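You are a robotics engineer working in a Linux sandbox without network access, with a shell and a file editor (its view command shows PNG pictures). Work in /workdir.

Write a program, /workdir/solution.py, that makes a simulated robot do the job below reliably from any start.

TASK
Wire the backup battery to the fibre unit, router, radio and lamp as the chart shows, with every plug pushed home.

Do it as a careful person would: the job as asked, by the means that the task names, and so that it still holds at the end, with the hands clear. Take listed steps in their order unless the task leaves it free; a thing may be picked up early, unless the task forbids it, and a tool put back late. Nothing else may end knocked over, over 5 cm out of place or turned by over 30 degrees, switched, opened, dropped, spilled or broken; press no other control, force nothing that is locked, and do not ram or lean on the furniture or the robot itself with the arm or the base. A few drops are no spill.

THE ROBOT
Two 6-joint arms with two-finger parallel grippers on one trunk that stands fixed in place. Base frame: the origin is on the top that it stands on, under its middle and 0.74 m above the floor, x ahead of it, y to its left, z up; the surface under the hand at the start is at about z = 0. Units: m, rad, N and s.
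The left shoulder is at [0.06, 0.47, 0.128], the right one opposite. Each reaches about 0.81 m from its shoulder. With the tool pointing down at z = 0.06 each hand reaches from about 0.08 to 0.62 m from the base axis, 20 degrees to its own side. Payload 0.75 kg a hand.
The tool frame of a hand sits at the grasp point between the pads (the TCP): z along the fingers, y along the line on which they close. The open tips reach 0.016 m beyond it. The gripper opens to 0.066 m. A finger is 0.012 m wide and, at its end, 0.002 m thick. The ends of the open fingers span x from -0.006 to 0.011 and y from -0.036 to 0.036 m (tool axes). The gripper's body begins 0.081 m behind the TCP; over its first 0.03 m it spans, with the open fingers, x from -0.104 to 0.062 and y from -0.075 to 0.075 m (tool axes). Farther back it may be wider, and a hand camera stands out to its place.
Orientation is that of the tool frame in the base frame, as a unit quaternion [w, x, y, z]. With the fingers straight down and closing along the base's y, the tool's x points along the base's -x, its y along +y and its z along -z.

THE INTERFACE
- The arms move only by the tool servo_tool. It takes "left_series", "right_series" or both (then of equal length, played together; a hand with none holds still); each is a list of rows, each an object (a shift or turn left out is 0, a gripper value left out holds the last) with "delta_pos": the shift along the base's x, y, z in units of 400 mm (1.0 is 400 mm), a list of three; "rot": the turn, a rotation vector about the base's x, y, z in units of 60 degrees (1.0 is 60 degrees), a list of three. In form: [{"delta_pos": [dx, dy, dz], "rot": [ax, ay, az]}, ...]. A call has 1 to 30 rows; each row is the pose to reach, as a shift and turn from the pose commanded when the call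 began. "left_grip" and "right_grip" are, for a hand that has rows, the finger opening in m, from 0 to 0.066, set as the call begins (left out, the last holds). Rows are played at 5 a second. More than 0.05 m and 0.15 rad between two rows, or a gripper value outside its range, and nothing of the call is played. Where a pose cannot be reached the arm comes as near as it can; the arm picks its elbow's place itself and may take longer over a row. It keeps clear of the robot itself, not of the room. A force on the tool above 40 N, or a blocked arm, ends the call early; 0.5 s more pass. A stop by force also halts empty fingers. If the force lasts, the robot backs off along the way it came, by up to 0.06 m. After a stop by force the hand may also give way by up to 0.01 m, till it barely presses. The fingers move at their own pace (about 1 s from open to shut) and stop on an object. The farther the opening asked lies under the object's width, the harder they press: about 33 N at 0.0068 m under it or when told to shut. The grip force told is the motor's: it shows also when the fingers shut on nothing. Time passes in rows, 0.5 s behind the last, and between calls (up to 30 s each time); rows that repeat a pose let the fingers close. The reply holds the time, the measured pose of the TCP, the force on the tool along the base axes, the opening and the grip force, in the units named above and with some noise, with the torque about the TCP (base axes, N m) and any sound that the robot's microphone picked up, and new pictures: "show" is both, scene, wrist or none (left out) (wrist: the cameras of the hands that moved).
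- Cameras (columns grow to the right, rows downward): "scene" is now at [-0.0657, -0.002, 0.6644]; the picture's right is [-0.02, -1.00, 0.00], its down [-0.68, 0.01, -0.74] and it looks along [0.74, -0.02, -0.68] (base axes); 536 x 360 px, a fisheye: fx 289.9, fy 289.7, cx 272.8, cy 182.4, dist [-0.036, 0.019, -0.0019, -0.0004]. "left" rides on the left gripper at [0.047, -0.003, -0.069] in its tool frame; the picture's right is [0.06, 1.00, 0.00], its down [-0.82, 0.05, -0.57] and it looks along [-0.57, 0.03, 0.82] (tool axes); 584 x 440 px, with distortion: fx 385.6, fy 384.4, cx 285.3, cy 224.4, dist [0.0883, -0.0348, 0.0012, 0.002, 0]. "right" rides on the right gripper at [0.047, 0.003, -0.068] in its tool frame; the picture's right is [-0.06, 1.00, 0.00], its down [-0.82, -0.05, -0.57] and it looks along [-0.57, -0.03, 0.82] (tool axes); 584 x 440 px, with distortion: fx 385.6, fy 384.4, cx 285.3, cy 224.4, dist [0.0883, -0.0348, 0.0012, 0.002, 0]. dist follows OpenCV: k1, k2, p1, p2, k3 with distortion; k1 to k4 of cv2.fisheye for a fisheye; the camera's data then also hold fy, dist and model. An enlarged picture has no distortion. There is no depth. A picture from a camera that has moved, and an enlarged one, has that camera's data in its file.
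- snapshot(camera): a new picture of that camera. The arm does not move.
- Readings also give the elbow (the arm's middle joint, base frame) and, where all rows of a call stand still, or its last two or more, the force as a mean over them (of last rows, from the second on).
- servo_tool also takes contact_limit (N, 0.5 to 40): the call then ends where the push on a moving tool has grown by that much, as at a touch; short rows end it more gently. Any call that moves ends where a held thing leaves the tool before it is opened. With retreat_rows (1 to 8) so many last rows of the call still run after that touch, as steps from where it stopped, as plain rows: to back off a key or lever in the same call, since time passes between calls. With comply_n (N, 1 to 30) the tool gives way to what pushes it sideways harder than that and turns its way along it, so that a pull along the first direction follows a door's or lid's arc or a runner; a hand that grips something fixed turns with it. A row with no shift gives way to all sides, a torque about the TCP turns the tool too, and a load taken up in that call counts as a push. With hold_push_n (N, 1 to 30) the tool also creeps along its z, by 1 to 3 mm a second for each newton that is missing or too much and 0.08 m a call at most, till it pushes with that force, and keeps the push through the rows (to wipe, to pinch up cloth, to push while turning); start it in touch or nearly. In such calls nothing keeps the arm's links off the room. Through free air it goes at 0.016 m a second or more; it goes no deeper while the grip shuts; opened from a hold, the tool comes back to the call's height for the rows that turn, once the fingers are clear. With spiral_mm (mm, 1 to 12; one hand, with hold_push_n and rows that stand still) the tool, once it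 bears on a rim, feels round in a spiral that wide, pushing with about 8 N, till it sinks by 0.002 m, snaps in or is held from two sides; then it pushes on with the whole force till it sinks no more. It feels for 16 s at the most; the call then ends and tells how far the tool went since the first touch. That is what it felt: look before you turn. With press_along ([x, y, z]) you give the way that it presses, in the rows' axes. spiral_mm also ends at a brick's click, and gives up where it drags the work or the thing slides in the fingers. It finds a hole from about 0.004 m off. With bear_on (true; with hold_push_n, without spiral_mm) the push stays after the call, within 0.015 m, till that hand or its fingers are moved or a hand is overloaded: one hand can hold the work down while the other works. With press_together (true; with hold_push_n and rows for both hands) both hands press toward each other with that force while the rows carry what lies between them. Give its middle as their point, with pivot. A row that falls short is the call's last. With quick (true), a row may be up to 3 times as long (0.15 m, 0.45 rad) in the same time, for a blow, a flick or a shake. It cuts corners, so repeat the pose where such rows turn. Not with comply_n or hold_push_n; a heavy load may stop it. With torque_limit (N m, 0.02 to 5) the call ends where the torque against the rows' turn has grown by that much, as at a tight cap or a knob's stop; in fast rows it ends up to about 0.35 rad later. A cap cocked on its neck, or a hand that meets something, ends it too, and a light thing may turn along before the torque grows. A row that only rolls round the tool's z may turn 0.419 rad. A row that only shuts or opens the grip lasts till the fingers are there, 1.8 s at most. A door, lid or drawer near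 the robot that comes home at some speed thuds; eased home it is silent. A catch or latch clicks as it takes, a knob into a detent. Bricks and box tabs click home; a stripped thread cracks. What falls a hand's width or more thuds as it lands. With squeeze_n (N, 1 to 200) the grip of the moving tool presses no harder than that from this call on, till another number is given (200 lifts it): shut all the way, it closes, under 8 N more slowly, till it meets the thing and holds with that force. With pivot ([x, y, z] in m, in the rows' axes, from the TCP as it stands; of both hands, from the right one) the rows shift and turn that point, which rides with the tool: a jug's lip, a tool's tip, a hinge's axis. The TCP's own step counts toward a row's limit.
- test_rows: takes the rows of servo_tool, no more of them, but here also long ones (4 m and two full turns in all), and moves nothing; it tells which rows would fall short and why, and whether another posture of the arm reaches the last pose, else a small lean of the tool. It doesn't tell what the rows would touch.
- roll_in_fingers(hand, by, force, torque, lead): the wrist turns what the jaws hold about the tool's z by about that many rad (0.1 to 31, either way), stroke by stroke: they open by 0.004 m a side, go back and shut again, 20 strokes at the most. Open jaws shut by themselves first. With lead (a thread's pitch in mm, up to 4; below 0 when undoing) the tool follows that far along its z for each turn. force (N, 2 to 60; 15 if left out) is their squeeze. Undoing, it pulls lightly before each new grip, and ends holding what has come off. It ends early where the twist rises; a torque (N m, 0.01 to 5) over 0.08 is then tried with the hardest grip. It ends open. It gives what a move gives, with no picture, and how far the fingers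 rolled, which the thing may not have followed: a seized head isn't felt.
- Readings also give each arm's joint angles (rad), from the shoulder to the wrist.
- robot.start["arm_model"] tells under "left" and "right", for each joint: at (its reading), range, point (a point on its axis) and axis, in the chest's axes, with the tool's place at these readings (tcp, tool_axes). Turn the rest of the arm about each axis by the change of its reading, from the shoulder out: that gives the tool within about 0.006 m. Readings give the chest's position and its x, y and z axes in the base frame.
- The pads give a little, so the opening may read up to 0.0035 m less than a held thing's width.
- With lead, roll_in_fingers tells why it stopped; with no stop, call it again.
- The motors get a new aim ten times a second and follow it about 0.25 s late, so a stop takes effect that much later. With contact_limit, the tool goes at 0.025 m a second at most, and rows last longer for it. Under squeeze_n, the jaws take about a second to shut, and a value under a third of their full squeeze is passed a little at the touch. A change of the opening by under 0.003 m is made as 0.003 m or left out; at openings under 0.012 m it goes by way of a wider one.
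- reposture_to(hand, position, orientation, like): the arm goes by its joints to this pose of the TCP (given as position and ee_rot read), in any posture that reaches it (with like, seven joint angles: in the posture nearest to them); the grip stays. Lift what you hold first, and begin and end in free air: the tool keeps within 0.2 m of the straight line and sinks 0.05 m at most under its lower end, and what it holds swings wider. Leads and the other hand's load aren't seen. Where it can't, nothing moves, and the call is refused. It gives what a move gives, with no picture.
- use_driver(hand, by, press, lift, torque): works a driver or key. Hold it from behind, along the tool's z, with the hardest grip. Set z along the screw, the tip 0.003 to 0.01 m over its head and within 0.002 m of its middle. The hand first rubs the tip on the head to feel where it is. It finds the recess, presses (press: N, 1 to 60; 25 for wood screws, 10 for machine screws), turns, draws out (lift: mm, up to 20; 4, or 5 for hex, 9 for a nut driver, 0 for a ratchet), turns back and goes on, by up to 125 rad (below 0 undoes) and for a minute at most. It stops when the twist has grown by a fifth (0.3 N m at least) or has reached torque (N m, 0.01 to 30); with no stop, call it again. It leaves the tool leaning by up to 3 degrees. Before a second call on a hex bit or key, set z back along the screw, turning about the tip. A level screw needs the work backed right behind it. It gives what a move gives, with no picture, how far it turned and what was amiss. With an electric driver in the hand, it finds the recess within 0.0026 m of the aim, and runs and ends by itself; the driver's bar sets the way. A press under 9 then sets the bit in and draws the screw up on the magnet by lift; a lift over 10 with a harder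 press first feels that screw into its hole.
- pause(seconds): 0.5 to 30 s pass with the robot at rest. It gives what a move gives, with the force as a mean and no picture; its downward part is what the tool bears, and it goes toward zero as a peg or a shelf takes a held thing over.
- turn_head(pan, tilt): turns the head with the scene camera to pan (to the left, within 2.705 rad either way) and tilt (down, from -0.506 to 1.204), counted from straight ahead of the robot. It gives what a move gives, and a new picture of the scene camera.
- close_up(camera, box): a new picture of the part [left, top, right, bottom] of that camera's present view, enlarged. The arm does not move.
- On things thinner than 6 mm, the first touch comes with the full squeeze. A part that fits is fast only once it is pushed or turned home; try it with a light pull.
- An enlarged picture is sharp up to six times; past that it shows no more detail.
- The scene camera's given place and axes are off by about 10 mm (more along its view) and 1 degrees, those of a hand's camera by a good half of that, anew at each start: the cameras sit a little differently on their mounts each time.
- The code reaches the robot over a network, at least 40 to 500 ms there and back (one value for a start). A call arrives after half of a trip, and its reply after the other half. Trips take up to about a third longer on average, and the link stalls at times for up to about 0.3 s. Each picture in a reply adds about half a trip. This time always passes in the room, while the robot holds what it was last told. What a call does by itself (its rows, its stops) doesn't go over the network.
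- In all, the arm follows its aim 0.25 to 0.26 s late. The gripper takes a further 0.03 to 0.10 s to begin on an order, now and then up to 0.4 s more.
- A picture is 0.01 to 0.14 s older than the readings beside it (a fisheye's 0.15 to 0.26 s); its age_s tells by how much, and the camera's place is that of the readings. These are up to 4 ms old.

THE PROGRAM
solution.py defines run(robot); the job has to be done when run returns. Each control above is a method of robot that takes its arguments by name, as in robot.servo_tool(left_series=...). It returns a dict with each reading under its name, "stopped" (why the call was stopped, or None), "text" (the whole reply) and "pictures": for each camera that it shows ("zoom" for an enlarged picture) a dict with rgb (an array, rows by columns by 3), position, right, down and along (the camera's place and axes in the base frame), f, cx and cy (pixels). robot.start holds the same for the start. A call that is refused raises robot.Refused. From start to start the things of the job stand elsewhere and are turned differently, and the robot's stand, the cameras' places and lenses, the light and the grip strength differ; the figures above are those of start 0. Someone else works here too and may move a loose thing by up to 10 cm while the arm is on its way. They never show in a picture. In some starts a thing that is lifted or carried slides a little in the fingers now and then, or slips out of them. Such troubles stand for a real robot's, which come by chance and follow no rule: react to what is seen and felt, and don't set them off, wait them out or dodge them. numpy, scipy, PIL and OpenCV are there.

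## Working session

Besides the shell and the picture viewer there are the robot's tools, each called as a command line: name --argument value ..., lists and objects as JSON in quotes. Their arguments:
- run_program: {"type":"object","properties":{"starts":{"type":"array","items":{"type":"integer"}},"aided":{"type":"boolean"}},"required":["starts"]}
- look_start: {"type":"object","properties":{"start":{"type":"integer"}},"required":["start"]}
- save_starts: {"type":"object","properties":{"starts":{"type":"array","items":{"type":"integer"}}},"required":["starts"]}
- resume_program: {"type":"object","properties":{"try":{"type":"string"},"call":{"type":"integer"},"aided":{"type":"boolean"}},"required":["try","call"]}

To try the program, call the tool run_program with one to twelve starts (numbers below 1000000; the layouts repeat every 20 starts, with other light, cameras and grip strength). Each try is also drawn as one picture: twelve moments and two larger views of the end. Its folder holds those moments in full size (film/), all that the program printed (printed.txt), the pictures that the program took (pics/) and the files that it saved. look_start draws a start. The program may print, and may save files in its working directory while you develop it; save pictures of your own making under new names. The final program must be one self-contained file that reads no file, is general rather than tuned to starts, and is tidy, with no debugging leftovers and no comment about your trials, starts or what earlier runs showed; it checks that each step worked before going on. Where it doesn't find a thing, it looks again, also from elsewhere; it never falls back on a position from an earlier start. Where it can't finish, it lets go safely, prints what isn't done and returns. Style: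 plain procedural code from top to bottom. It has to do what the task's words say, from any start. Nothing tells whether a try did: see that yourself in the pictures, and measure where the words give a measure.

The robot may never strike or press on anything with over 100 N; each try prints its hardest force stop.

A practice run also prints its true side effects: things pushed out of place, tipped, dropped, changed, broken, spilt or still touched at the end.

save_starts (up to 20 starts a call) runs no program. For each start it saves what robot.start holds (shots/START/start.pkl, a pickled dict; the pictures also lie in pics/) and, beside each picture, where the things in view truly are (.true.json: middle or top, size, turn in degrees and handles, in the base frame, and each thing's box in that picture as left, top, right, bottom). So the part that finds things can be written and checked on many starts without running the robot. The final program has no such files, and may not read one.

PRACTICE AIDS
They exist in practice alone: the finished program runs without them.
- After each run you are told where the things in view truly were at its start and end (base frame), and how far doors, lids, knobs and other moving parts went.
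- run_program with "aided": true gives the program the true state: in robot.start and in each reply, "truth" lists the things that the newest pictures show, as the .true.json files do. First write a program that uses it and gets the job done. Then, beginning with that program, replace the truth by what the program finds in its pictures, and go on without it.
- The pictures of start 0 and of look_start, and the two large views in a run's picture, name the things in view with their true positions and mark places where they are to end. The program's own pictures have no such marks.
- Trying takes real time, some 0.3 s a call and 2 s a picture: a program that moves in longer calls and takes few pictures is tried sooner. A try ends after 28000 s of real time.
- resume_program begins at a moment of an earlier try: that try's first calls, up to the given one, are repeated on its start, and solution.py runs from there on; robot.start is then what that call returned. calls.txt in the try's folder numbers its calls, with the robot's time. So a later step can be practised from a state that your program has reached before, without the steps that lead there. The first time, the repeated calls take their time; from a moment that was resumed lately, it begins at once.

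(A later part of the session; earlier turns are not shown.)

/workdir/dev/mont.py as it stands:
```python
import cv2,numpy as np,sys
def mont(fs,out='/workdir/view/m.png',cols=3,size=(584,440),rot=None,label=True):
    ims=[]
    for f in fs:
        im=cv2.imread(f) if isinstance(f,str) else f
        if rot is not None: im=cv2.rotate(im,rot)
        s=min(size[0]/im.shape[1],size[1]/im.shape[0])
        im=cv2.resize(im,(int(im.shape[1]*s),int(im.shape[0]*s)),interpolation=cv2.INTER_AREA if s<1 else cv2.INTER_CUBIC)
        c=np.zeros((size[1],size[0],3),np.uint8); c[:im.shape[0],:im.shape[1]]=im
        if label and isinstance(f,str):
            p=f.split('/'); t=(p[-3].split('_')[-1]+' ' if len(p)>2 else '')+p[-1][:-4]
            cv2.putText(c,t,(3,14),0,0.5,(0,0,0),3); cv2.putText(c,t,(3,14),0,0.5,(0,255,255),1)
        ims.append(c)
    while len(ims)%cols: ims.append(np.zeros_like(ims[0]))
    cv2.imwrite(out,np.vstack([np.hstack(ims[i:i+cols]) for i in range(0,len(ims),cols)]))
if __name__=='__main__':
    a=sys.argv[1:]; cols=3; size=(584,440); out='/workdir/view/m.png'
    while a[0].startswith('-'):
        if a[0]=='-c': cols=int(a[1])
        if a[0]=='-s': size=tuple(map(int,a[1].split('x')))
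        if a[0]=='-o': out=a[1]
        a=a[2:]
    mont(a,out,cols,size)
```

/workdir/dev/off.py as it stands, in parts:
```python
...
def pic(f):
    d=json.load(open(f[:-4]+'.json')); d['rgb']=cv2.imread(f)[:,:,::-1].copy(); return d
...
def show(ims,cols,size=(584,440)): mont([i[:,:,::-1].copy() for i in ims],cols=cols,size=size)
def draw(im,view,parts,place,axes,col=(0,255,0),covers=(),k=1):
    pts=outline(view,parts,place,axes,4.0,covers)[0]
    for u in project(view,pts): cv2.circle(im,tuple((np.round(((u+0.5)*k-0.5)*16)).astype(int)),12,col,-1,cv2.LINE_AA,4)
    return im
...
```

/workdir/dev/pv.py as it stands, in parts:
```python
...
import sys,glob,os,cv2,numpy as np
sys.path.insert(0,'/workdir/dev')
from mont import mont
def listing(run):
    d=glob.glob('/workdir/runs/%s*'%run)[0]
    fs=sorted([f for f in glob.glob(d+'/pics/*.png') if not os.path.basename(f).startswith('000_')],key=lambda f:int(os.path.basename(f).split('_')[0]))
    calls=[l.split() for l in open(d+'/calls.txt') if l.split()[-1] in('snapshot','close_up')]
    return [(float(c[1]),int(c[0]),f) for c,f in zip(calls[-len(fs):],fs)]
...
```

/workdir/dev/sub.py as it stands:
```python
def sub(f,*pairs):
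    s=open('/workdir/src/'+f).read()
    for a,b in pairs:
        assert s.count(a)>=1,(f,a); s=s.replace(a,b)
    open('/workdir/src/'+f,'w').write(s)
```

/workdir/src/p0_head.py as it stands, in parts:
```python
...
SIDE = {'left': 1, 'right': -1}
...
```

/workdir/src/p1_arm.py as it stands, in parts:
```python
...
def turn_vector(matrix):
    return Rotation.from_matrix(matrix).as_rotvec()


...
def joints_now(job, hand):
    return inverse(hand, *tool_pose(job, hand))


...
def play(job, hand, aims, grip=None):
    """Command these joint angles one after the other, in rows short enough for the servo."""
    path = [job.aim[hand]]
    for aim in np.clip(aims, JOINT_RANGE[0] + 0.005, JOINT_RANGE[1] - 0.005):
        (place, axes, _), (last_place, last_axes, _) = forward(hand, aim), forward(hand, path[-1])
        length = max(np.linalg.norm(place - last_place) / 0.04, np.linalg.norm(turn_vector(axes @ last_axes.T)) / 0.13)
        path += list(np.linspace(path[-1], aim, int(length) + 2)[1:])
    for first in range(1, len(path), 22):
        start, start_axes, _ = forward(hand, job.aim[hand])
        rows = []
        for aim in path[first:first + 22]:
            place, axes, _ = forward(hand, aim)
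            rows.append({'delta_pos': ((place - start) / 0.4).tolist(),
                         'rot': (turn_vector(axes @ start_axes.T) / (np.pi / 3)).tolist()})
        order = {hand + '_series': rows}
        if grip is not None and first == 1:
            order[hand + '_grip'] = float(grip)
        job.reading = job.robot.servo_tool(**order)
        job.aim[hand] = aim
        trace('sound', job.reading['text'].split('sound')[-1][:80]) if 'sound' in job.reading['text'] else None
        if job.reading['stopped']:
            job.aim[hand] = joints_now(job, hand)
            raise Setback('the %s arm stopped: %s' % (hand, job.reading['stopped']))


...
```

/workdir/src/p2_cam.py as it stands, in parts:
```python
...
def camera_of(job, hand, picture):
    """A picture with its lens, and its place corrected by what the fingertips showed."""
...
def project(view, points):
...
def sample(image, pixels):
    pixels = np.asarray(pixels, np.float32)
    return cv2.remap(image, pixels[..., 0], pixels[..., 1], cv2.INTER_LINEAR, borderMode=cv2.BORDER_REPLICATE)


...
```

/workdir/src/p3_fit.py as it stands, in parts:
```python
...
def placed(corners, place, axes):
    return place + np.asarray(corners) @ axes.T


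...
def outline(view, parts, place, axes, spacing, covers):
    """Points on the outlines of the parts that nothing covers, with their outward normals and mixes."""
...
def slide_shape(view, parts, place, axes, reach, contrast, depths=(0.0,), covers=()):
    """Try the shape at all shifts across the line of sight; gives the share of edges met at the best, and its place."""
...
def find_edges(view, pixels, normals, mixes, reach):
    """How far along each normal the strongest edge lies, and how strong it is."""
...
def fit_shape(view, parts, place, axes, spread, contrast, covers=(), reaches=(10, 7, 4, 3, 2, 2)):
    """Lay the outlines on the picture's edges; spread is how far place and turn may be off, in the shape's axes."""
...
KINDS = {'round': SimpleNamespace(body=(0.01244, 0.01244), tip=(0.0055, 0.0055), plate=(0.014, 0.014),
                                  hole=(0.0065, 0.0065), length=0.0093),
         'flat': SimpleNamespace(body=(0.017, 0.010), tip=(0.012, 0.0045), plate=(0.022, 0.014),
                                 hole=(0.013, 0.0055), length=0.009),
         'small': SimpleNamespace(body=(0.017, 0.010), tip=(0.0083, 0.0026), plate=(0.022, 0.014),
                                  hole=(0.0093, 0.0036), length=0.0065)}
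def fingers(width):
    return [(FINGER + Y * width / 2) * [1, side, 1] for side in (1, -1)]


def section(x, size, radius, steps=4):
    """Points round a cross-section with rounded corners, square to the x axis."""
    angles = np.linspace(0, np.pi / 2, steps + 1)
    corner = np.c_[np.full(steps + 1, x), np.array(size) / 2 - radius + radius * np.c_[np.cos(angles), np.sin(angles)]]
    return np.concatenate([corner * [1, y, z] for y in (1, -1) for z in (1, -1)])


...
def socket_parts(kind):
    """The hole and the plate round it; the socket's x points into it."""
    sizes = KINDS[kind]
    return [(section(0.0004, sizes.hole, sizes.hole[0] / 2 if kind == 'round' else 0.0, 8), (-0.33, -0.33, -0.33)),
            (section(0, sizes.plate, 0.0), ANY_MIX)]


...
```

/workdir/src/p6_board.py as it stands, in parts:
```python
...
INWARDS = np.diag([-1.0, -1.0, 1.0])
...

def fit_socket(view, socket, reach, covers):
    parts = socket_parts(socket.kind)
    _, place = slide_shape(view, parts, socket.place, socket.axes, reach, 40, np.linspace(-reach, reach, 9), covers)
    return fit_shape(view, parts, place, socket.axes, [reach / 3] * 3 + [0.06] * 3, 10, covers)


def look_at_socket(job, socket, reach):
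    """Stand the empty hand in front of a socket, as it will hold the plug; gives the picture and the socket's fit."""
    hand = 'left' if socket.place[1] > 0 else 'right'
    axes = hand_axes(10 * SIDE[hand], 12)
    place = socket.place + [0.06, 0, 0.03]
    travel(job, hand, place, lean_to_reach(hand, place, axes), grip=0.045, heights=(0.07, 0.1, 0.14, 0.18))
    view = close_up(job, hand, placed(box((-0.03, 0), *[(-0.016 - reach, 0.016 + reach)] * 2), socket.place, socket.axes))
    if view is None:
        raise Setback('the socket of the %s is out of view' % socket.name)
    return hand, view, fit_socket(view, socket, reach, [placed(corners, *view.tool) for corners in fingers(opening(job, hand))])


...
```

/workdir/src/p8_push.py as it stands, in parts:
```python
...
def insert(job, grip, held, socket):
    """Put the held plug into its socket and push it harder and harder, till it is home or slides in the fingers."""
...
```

View /workdir/view/m.png

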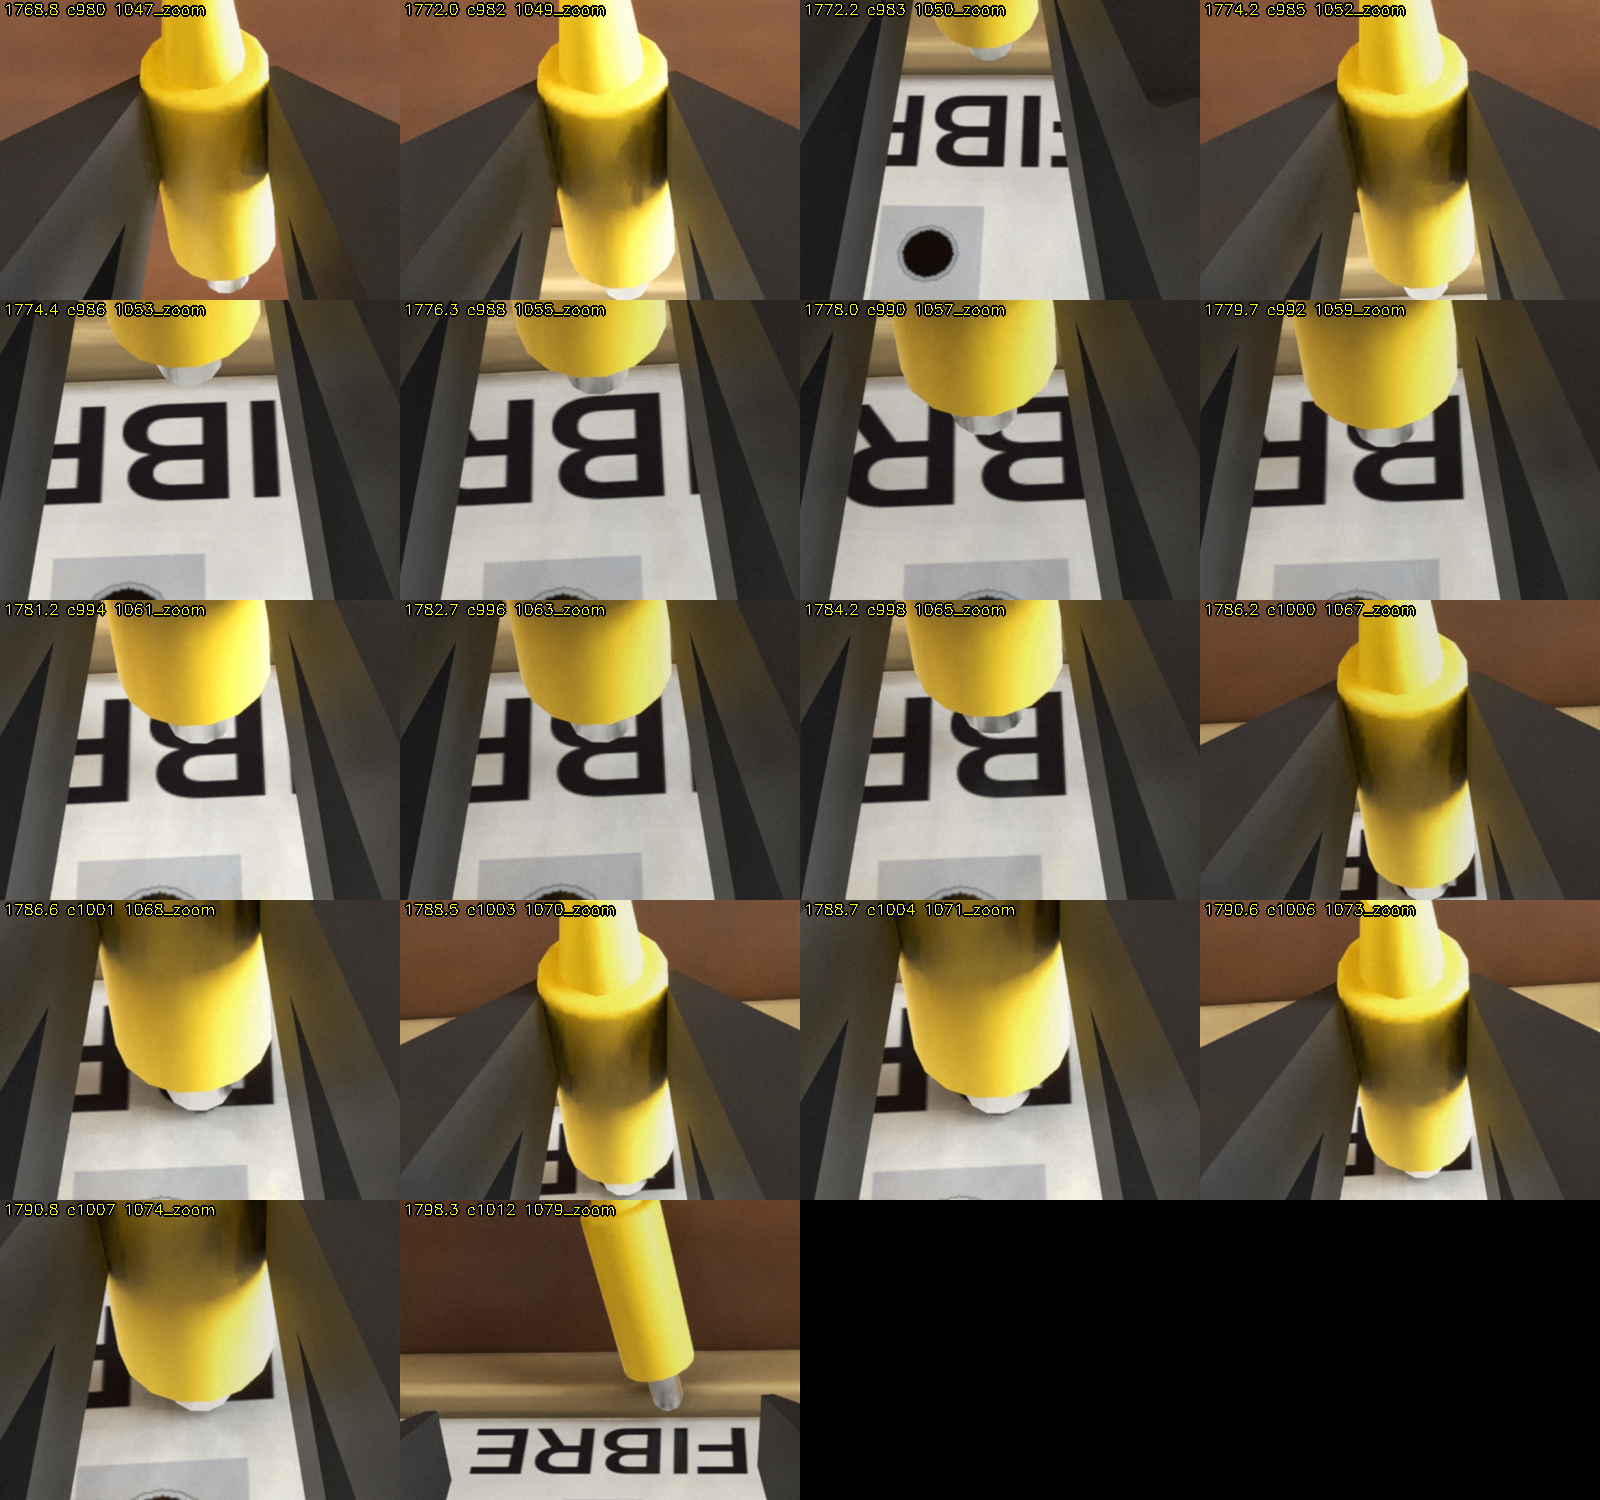

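```bash
cd /workdir; grep '^socket' runs/024_start0/trace.txt; cat > dev/trace.py <<'E'

import pickle as _pickle, copy as _copy
class _Proxy:
    def __init__(self,robot,first=0):
        self._r=robot; self.start=robot.start; self.Refused=robot.Refused; self.n=first; self.t=robot.start.get('time_s',0); self.job=None; self.log=[]
    def __getattr__(self,k):
        f=getattr(self._r,k)
        def call(**kw):
            self.n+=1; r=f(**kw); self.t=r.get('time_s',self.t)
            return r
        return call
_P=[None]
def _fmt(a):
    if isinstance(a,(float,np.floating)): return '%.4g'%a if abs(a)>=0.1 else '%.3f'%a
    if isinstance(a,(np.ndarray,list,tuple)): return '['+' '.join(_fmt(b) for b in a)+']'
    return str(a)
def trace(*a):
    p=_P[0]
    with open('trace.txt','a') as f: f.write('%d %.0f '%(p.n,p.t)+' '.join(_fmt(b) for b in a)+'\n')
def trace_state(job,**kw):
    d={k:v for k,v in vars(job).items() if k not in('robot','reading','lens')}; d['reading']={k:v for k,v in job.reading.items() if k!='pictures'}
    d['lens']={h:SimpleNamespace(**{**vars(v),'rgb':np.zeros((440,584,0)),'smooth':None}) for h,v in job.lens.items()}
    _pickle.dump((d,kw),open('job_%d.pkl'%_P[0].n,'wb'))
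def trace_servo(job,hand):
    r=job.reading
    with open('servo.txt','a') as f: f.write(' '.join('%.5f'%v for v in np.r_[_P[0].n,SIDE[hand],bool(r['stopped']),job.aim[hand],joints_now(job,hand),r[hand+'_contact_force'],r[hand+'_moment'],job.way[hand],job.trim[hand]])+'\n')
_new_job=new_job
def new_job(robot):
    _P[0]=_Proxy(robot); return _new_job(_P[0])
def load(robot,run,n):
    import glob
    d,kw=_pickle.load(open(glob.glob('/workdir/runs/%s*/job_%d.pkl'%(run,n))[0],'rb')); _P[0]=_Proxy(robot,n)
    return SimpleNamespace(**d,robot=_P[0]),SimpleNamespace(**kw)
E
cat >> dev/off.py <<'E'
def trace_state(*a,**k): pass
def trace_servo(*a,**k): pass
from pv import listing
def at(run,t): return pic(min(listing(run),key=lambda l:abs(l[0]-t))[2])
E
python3 - <<'E'
import sys; sys.path.insert(0,'/workdir/dev')
from sub import sub
sub('p1_arm.py',("        trace('sound', job.reading['text'].split('sound')[-1][:80]) if 'sound' in job.reading['text'] else None\n","        trace('sound', job.reading['text'].split('sound')[-1][:80]) if 'sound' in job.reading['text'] else None\n        trace_servo(job, hand)\n"))
s=open('/workdir/src/p6_board.py').read()
a=s.index('def fit_socket'); b=s.index('def look_at_socket')
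s=s[:a]+'''def find_hole(view, socket, reach):
    """How clearly and where, near a socket's place, a dark hole lies in a light plate."""
    size = np.array(KINDS[socket.kind].hole)
    steps = np.arange(-reach, reach, 0.0004)
    shifts = np.stack(np.meshgrid([0.0], steps, steps), -1).reshape(-1, 1, 3)
    hole, plate = (sample(view.smooth.min(2), project(view, placed(shifts + section(0, ring, ring[1] / 2), socket.place, socket.axes)))
                   for ring in (0.55 * size, size + 0.0045))
    light = np.percentile(plate, 20, axis=1)
    scores = (light - hole.max(1)) / (light + 20)
    return scores.max(), placed(shifts[scores > scores.max() - 0.05].mean(0)[0], socket.place, socket.axes)


def fit_socket(view, socket, reach, covers):
    """Find a socket whose hole is in full view."""
    score, place = find_hole(view, socket, reach)
    parts = socket_parts(socket.kind)
    _, place = slide_shape(view, parts, place, socket.axes, 0.0015, 40, np.linspace(-reach, reach, 13), covers)
    fit = fit_shape(view, parts, place, socket.axes, [reach / 3] * 3 + [0.06] * 3, 10, covers, (6, 4, 3, 2, 2))
    trace(' hole', score)
    fit.share *= score > 0.4
    return fit


'''+s[b:]
open('/workdir/src/p6_board.py','w').write(s)
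E
cat > dev/t15.py <<'E'
exec(open('/workdir/dev/off.py').read())
J=pickle.load(open('/workdir/runs/023_start0/job.pkl','rb')); job=SimpleNamespace(**J)
L=[l for l in listing('024') if l[0]<75 and 'zoom' in l[2]][2:]
ims=[]
for (t,c,f),name in zip(L,('USB A','USB B','radio','lamp','12 V','9 V','router','fibre unit')):
    hand='right' if name in('USB A','12 V','9 V','router','fibre unit') else 'left'; v=camera_of(job,hand,pic(f)); s=job.sockets[name]
    s.axes=INWARDS
    fit=fit_socket(v,s,0.016,[placed(c,*v.tool) for c in fingers(0.045)])
    print(name,t,round(fit.share,2),fit.place*1000,np.degrees(turn_vector(fit.axes@INWARDS)))
    for k,part in enumerate(socket_parts(s.kind)):
        g=fit_shape(v,[part],fit.place,fit.axes,[0.005]*3+[0.06]*3,10,[],(3,2,2,2)); print('    ',k,round(g.share,2),g.place*1000,np.degrees(turn_vector(g.axes@INWARDS)))
for t,hand,name in ((278.2,'left','USB B'),(323.2,'left','USB B'),(325.8,'left','USB B'),(1772.2,'right','fibre unit')):
    v=camera_of(job,hand,at('024',t)); s=job.sockets[name]
    cov=[placed(c,*v.tool) for c in fingers(0.0159 if 'USB' in name else 0.0108)]
    fit=fit_socket(v,s,0.012,cov)
    print(name,t,round(fit.share,2),fit.place*1000,np.degrees(turn_vector(fit.axes@INWARDS)))
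    im=cv2.resize(v.rgb,None,fx=1.5,fy=1.5,interpolation=cv2.INTER_CUBIC); ims.append(draw(im,v,socket_parts(s.kind),fit.place,fit.axes,k=1.5,covers=cov))
show(ims,2,(876,660))
E
rm -f view/m.png; python3 dev/t15.py
```

```text
socket USB A 0.8743 [0.3189 0.0072 0.0385] [-2.984 -3.407 -0.3866]
socket USB B 0.8317 [0.3157 0.0476 0.0381] [0.0524 -3.842 0.3094]
socket radio 0.8249 [0.3173 0.1742 0.0384] [0.3903 -3.976 0.1541]
socket lamp 0.838 [0.3189 0.3227 0.0394] [0.9108 -2.699 0.0980]
socket 12 V 0.9115 [0.3194 -0.0446 0.0395] [-2.853 -2.804 -0.2515]
socket 9 V 0.8806 [0.321 -0.0963 0.0407] [-3.043 -1.815 0.3035]
socket router 0.874 [0.3197 -0.2282 0.0417] [-3.08 -1.021 0.6428]
socket fibre unit 0.6369 [0.315 -0.3828 0.0227] [-3.215 10.35 0.3457]
 hole 0.8647913
USB A 49.1 0.87 [318.978   7.179  38.489] [-3.017 -3.345 -0.375]
     0 0.99 [319.184   7.237  38.102] [-3.064 -1.167 -0.263]
     1 1.0 [318.961   7.162  38.486] [-3.002 -3.369 -0.352]
 hole 0.8591527
USB B 59.3 0.83 [315.807  47.586  38.131] [ 0.048 -3.74   0.344]
     0 1.0 [316.619  47.612  38.211] [-0.797 -3.139  1.383]
     1 1.0 [315.526  47.563  37.912] [ 0.078 -3.972  0.333]
 hole 0.8595579
radio 61.9 0.83 [317.325 174.241  38.396] [ 0.435 -3.999  0.072]
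     0 0.99 [319.048 174.311  39.2  ] [-0.185  0.254  0.968]
     1 1.0 [317.291 174.246  38.371] [ 0.426 -3.98   0.121]
 hole 0.86371905
lamp 64.7 0.84 [318.846 322.697  39.341] [ 0.937 -2.791  0.062]
     0 1.0 [318.481 322.457  38.326] [ 0.805 -1.332  0.437]
     1 1.0 [318.755 322.682  39.265] [ 0.921 -2.826  0.035]
 hole 0.8313848
USB B 278.2 0.74 [314.053  47.408  37.378] [-0.169 -4.461  0.543]
 hole 0.86149275
USB B 323.2 0.68 [320.076  47.816  41.012] [-0.404 -0.299  1.023]
 hole 0.8640909
USB B 325.8 0.57 [308.133  46.419  33.635] [-0.684  0.407  1.027]
 hole 0.8581701
fibre unit 1772.2 0.94 [ 317.525 -372.855   41.859] [-2.886  6.987 -0.512]
```

View /workdir/view/m.png

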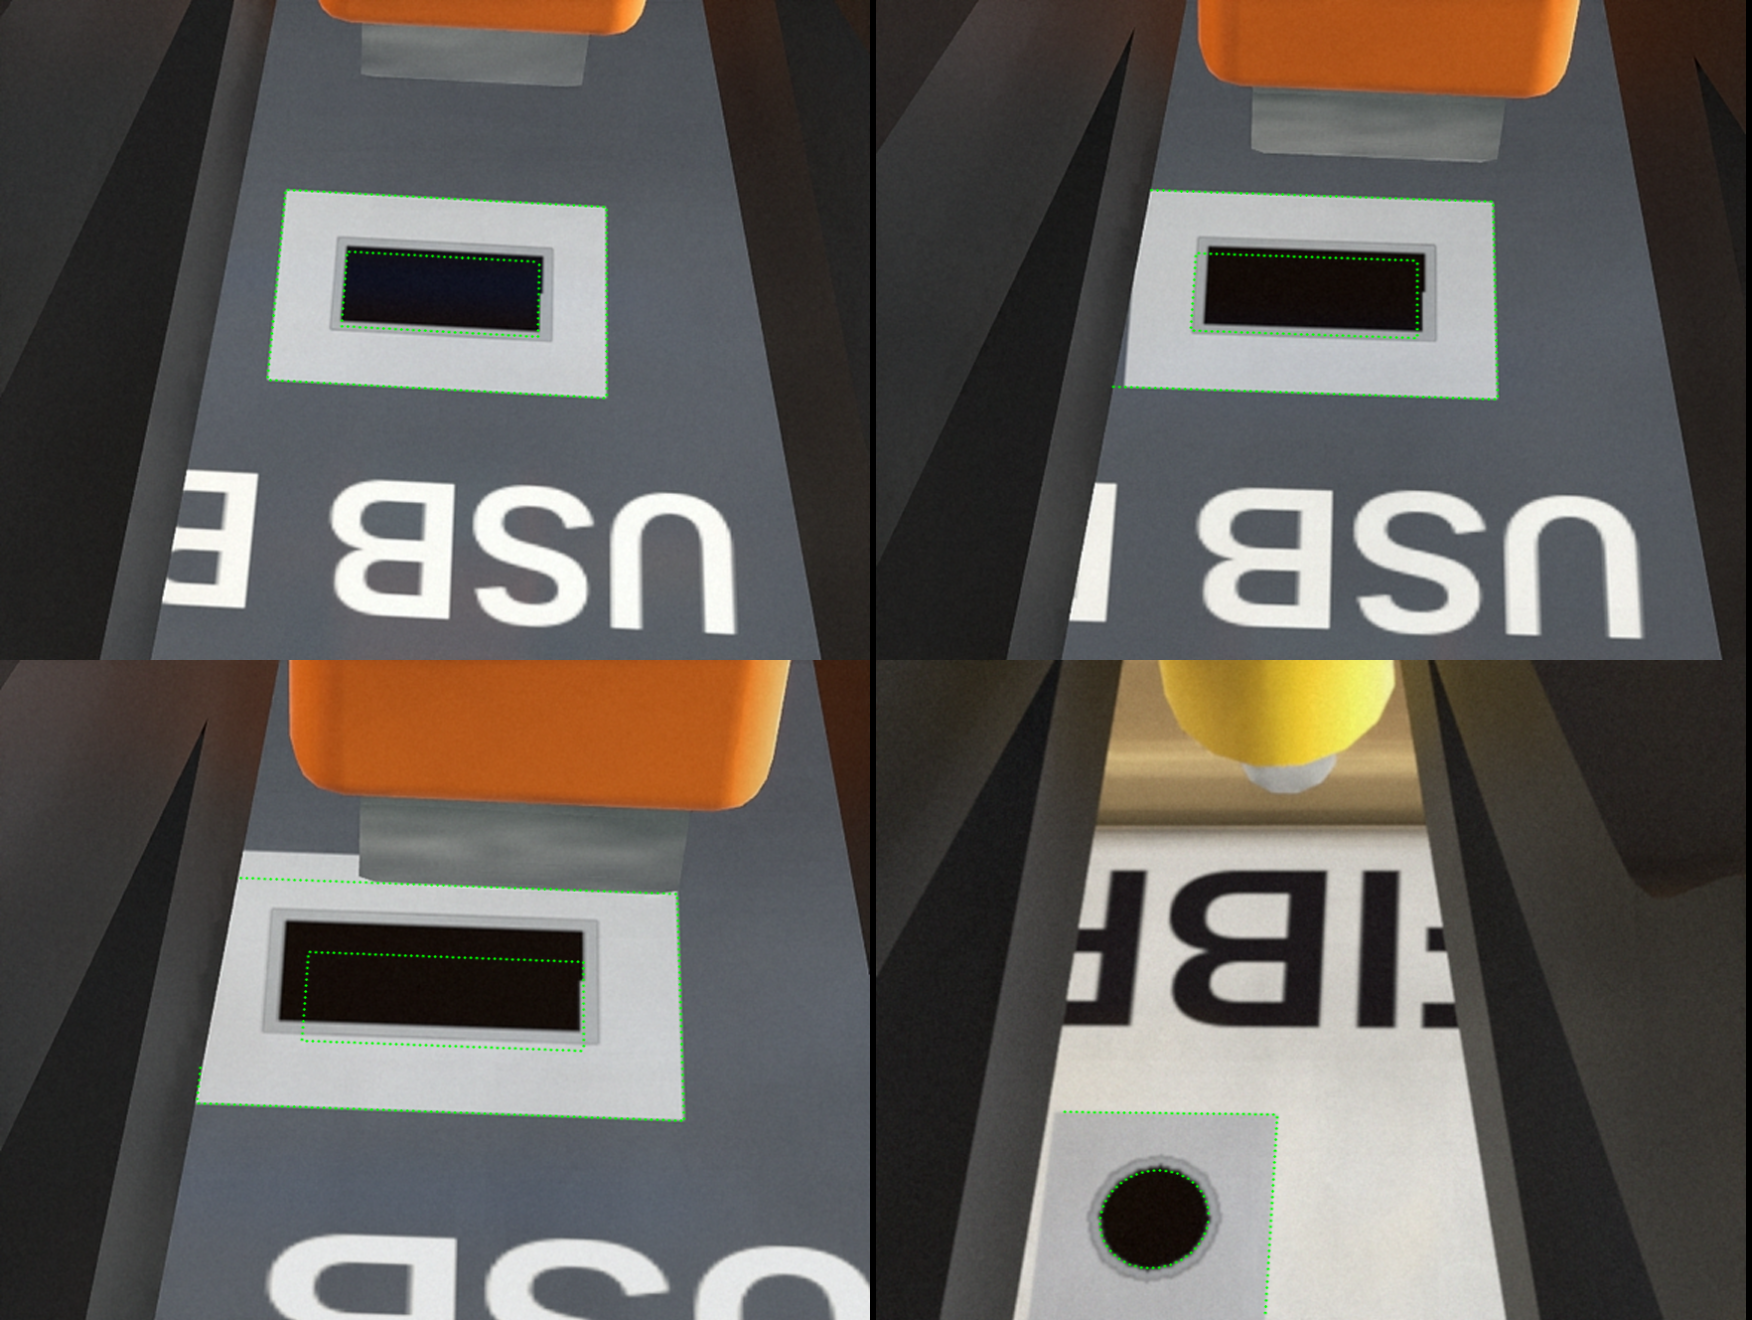

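```bash
cd /workdir; cat > dev/t16.py <<'E'
exec(open('/workdir/dev/off.py').read())
J=pickle.load(open('/workdir/runs/023_start0/job.pkl','rb')); job=SimpleNamespace(**J)
L=[l for l in listing('024') if l[0]<90 and 'zoom' in l[2]][2:10]
T=[(t,'right' if name in('USB A','12 V','9 V','router','fibre unit') else 'left',name) for (t,c,f),name in zip(L,('USB A','USB B','radio','lamp','12 V','9 V','router','fibre unit'))]
for t,hand,name in T+[(278.2,'left','USB B')]:
    v=camera_of(job,hand,at('024',t)); s=job.sockets[name]; s.axes=INWARDS
    fit=fit_socket(v,s,0.016,[])
    pp=socket_parts(s.kind)[1]
    g=fit_shape(v,[pp],fit.place,fit.axes,[0.005]*3+[0.1]*3,10,[],(3,2,2,2))
    size=np.array(KINDS[s.kind].hole); hp=(section(0,size,size[0]/2 if s.kind=='round' else 0,8),(-.33,-.33,-.33))
    pts,nr,mx=outline(v,[hp],g.place,g.axes,1.5,[]); px=project(v,pts); gp,st=find_edges(v,px,nr,mx,5)
    loc=(pts-g.place)@g.axes
    mot=[g.axes[:,0]+0*loc,g.axes[:,1]+0*loc,loc[:,1:2]/size[0]*g.axes[:,1],loc[:,2:3]/size[1]*g.axes[:,2]]
    A=np.transpose([((project(v,pts+1e-5*m)-px)*nr).sum(1)/1e-5 for m in mot]); x=np.linalg.lstsq(A,gp,rcond=None)[0]
    print(name,t,round(g.share,2),g.place*1000,np.degrees(turn_vector(g.axes@INWARDS)),'dx dy dw dh',x*1000,np.std(gp-A@x).round(2))
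E
python3 dev/t16.py | grep -v hole
```

```text
USB A 49.1 1.0 [318.965   7.161  38.488] [-2.981 -3.322 -0.396] dx dy dw dh [-0.363  0.029 -0.05  -0.155] 0.18
USB B 59.3 1.0 [315.53   47.565  37.914] [ 0.086 -3.971  0.327] dx dy dw dh [-0.382  0.032  0.085 -0.047] 0.17
radio 61.9 1.0 [317.262 174.241  38.347] [ 0.383 -4.002  0.184] dx dy dw dh [-0.393  0.083  0.153 -0.214] 0.13
lamp 64.7 1.0 [318.768 322.683  39.278] [ 0.909 -2.791  0.022] dx dy dw dh [-0.467  0.068 -0.089 -0.227] 0.16
12 V 76.9 1.0 [319.421 -44.626  39.504] [-2.838 -2.754 -0.391] dx dy dw dh [-0.368  0.079 -0.244 -0.41 ] 0.14
9 V 79.0 1.0 [320.915 -96.297  40.624] [-3.034 -1.764  0.279] dx dy dw dh [-0.443 -0.002 -0.295 -0.445] 0.15
router 81.6 1.0 [ 319.711 -228.221   41.733] [-3.081 -0.983  0.654] dx dy dw dh [-0.465  0.105 -0.283 -0.406] 0.15
fibre unit 84.3 0.99 [ 315.895 -374.522   42.116] [-3.605 -0.747  0.927] dx dy dw dh [-0.587  0.019 -0.142 -0.26 ] 0.16
USB B 278.2 1.0 [313.923  47.403  37.301] [-0.19  -4.572  0.606] dx dy dw dh [-0.411  0.042  0.16   0.018] 0.33
```

```bash
cd /workdir; ls; wc -l src/*.py dev/*.py; cat dev/b.sh; cat src/p0_head.py src/p1_arm.py
```

```text
dev
pics
runs
shots
solution.py
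src
start0
view
    17 src/p0_head.py
   174 src/p1_arm.py
    77 src/p2_cam.py
   173 src/p3_fit.py
    63 src/p4_room.py
   130 src/p5_table.py
   123 src/p6_board.py
   200 src/p7_pick.py
   131 src/p8_push.py
   143 src/p9_main.py
    11 dev/a1.py
     9 dev/a2.py
    14 dev/a3.py
    17 dev/a4.py
    13 dev/a5.py
    18 dev/a6.py
    15 dev/a7.py
    13 dev/a8.py
    78 dev/ba.py
    30 dev/cam.py
    42 dev/d1.py
    18 dev/d2.py
    18 dev/d3.py
    24 dev/d4.py
    17 dev/e1.py
    16 dev/e2.py
    16 dev/e3.py
    13 dev/e4.py
    12 dev/e5.py
     7 dev/e6.py
    17 dev/e7.py
    20 dev/e8.py
    16 dev/e9.py
    42 dev/kin.py
    47 dev/kin2.py
    19 dev/look.py
    23 dev/mont.py
    33 dev/off.py
    24 dev/plot.py
    26 dev/pv.py
     5 dev/sub.py
    11 dev/t1.py
    21 dev/t10.py
    18 dev/t11.py
    14 dev/t12.py
    13 dev/t13.py
     8 dev/t14.py
    18 dev/t15.py
    15 dev/t16.py
    55 dev/t2.py
    25 dev/t3.py
    19 dev/t4.py
    18 dev/t5.py
    26 dev/t6.py
    19 dev/t7.py
    23 dev/t8.py
    38 dev/t9.py
    33 dev/trace.py
     9 dev/xj.py
    51 dev/xlib.py
    41 dev/xvis.py
  2379 total
#!/bin/bash
cd /workdir; cat src/p*.py "${@/#/dev/}" > solution.py; python3 -c "exec(open('solution.py').read())" && (python3 -m pyflakes solution.py 2>/dev/null | head; true)
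"""Wire the backup battery to the four devices as the chart shows."""
from itertools import permutations
from types import SimpleNamespace

import cv2
import numpy as np
from scipy.spatial.transform import Rotation

HANDS = ('left', 'right')
SIDE = {'left': 1, 'right': -1}
X, Y, Z = np.eye(3)


class Setback(Exception):
    """A step did not work; the job takes a new look and tries again."""


# ---------------------------------------------------------------- the arms

SHOULDER = np.array([0.06, 0.47, 0.128])
UPPER_ARM = np.array([0.05955, 0.0, 0.3])
FOREARM = 0.3
WRIST_TO_TCP = 0.1993
REACH = 0.599
JOINT_RANGE = np.array([[-3.054, -1.815, 0.035, -3.054, -1.832, -3.054],
                        [3.054, 1.221, 3.106, 3.054, 2.199, 3.054]])
TOOL_ON_WRIST = np.array([[0.0, 0, 1], [0, 1, 0], [-1, 0, 0]])
# A joint rests short of its aim by its sag, and by its friction on the side it came from (rad).
SAG = np.array([0.0, -0.019, -0.007, 0.001, 0.0, 0.0])
FRICTION = np.array([0.002, 0.015, 0.007, 0.003, 0.003, 0.002])
STIFFNESS = np.array([70.0, 130.0, 100.0, 60.0, 55.0, 30.0])


def turn(vector):
    return Rotation.from_rotvec(vector).as_matrix()


def turn_vector(matrix):
    return Rotation.from_matrix(matrix).as_rotvec()


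def unit(vector):
    return vector / np.linalg.norm(vector)


def heading(degrees):
    return np.array([np.cos(np.radians(degrees)), np.sin(np.radians(degrees)), 0.0])


def wrap(degrees):
    return (degrees + 180) % 360 - 180


def hand_axes(yaw, pitch=0.0, roll=0.0):
    """Fingers down, camera side towards yaw, the wrist leant that way by pitch; roll is about the level x."""
    return Rotation.from_euler('ZXY', [yaw, roll, pitch], degrees=True).as_matrix() * [1, -1, -1]


def forward(hand, joints):
    """Place and axes of the tool, and its Jacobian."""
    side = SIDE[hand]
    pivots = np.array([[0, 0, -side], Y, Y, [-side, 0, 0], Y, [-side, 0, 0]], float)
    links = [SHOULDER * [1, side, 1], 0 * X, UPPER_ARM, FOREARM * X, 0 * X, 0 * X]
    place, axes, points, lines = np.zeros(3), np.eye(3), [], []
    for pivot, link, angle in zip(pivots, links, joints - [0, 0, np.pi / 2, 0, 0, 0]):
        place = place + axes @ link
        points.append(place)
        lines.append(axes @ pivot)
        axes = axes @ turn(pivot * angle)
    place = place + axes[:, 0] * WRIST_TO_TCP
    return place, axes @ TOOL_ON_WRIST, np.vstack([np.cross(lines, place - points).T, np.transpose(lines)])


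def wrist_offset(hand, place, axes):
    return place - axes[:, 2] * WRIST_TO_TCP - SHOULDER * [1, SIDE[hand], 1]


def inverse(hand, place, axes):
    side = SIDE[hand]
    wrist = wrist_offset(hand, place, axes)
    upper, bend = np.linalg.norm(UPPER_ARM), np.arctan2(UPPER_ARM[0], UPPER_ARM[2])
    span = min(np.linalg.norm(wrist), upper + FOREARM - 1e-4)
    bearing = np.arctan2(wrist[1], wrist[0])
    rise = np.arctan2(wrist[2], np.hypot(wrist[0], wrist[1]))
    shoulder = np.pi / 2 - rise - bend - np.arccos((upper ** 2 + span ** 2 - FOREARM ** 2) / (2 * upper * span))
    elbow = np.pi + bend - np.arccos((upper ** 2 + FOREARM ** 2 - span ** 2) / (2 * upper * FOREARM))
    rest = turn(Y * (np.pi / 2 - shoulder - elbow)) @ turn(-Z * bearing) @ axes @ TOOL_ON_WRIST.T
    return np.array([-side * bearing, shoulder, elbow, -side * np.arctan2(rest[1, 0], -rest[2, 0]),
                     np.arccos(np.clip(rest[0, 0], -1, 1)), -side * np.arctan2(rest[0, 1], rest[0, 2])])


def reachable(hand, place, axes, slack=0.0, joint_slack=0.04):
    if np.linalg.norm(wrist_offset(hand, place, axes)) > REACH - slack:
        return False
    joints = inverse(hand, place, axes)
    return bool(np.all(joints > JOINT_RANGE[0] + joint_slack) and np.all(joints < JOINT_RANGE[1] - joint_slack))


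def lean_to_reach(hand, place, axes):
    """The axes, leant towards the shoulder as far as it takes to reach the place."""
    for _ in range(120):
        wrist = wrist_offset(hand, place, axes)
        if np.linalg.norm(wrist) <= REACH:
            break
        axes = turn(0.005 * unit(np.cross(axes[:, 2], wrist))) @ axes
    return axes


def tool_pose(job, hand):
    w, x, y, z = job.reading[hand + '_ee_rot']
    return np.array(job.reading[hand + '_position']), Rotation.from_quat([x, y, z, w]).as_matrix()


def joints_now(job, hand):
    return inverse(hand, *tool_pose(job, hand))


def opening(job, hand):
    return job.reading[hand + '_opening']


def take_command(job, hand, place, axes):
    """Go to a pose by the joints, after which the commanded pose is known exactly."""
    x, y, z, w = Rotation.from_matrix(axes).as_quat()
    joints = inverse(hand, place, axes)
    job.reading = job.robot.reposture_to(hand=hand, position=place.tolist(), orientation=[w, x, y, z],
                                         like=np.insert(joints, 2, 0.0).tolist())
    job.aim[hand] = joints


def play(job, hand, aims, grip=None):
    """Command these joint angles one after the other, in rows short enough for the servo."""
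    path = [job.aim[hand]]
    for aim in np.clip(aims, JOINT_RANGE[0] + 0.005, JOINT_RANGE[1] - 0.005):
        (place, axes, _), (last_place, last_axes, _) = forward(hand, aim), forward(hand, path[-1])
        length = max(np.linalg.norm(place - last_place) / 0.04, np.linalg.norm(turn_vector(axes @ last_axes.T)) / 0.13)
        path += list(np.linspace(path[-1], aim, int(length) + 2)[1:])
    for first in range(1, len(path), 22):
        start, start_axes, _ = forward(hand, job.aim[hand])
        rows = []
        for aim in path[first:first + 22]:
            place, axes, _ = forward(hand, aim)
            rows.append({'delta_pos': ((place - start) / 0.4).tolist(),
                         'rot': (turn_vector(axes @ start_axes.T) / (np.pi / 3)).tolist()})
        order = {hand + '_series': rows}
        if grip is not None and first == 1:
            order[hand + '_grip'] = float(grip)
        job.reading = job.robot.servo_tool(**order)
        job.aim[hand] = aim
        trace('sound', job.reading['text'].split('sound')[-1][:80]) if 'sound' in job.reading['text'] else None
        trace_servo(job, hand)
        if job.reading['stopped']:
            job.aim[hand] = joints_now(job, hand)
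            raise Setback('the %s arm stopped: %s' % (hand, job.reading['stopped']))


def joint_path(hand, joints, poses, pace):
    """Joint angles along straight lines through the poses."""
    path = [joints]
    for place, axes in poses:
        begin, end = path[-1], inverse(hand, place, lean_to_reach(hand, place, axes))
        start = forward(hand, begin)[0]
        count = int(max(np.linalg.norm(place - start) / pace, np.abs(end - begin)[3:].max() / 0.12)) + 1
        for share in np.arange(1, count + 1) / count:
            blend = begin + share * (end - begin)
            between = start + share * (place - start)
            joints = inverse(hand, between, lean_to_reach(hand, between, forward(hand, blend)[1]))
            path.append(joints if np.abs(joints - blend).max() < 1.0 else blend)


def move(job, hand, *poses, pace=0.03, grip=None):
    """Take the tool through the poses, making up for sag and friction; gives how far each joint fell short."""
    path, aims = joint_path(hand, joints_now(job, hand), poses, pace), []
    for joints, step in zip(path[1:], np.diff(path, axis=0)):
        job.way[hand] = np.where(np.abs(step) > 0.001, np.sign(step), job.way[hand])
        aims.append(joints + SAG + FRICTION * job.way[hand] + job.trim[hand])
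    play(job, hand, aims + aims[-1:] * 2, grip)
    return path[-1] - joints_now(job, hand)


def nudge(job, hand, place, axes, pace=0.012, gain=0.6):
    """A short move in free air, from whose shortfall the next one learns."""
    short = move(job, hand, (place, axes), pace=pace)
    job.trim[hand] = np.clip(job.trim[hand] + gain * short, -0.03, 0.03)


def set_grip(job, hand, width):
    play(job, hand, [job.aim[hand]] * 5, width)
```

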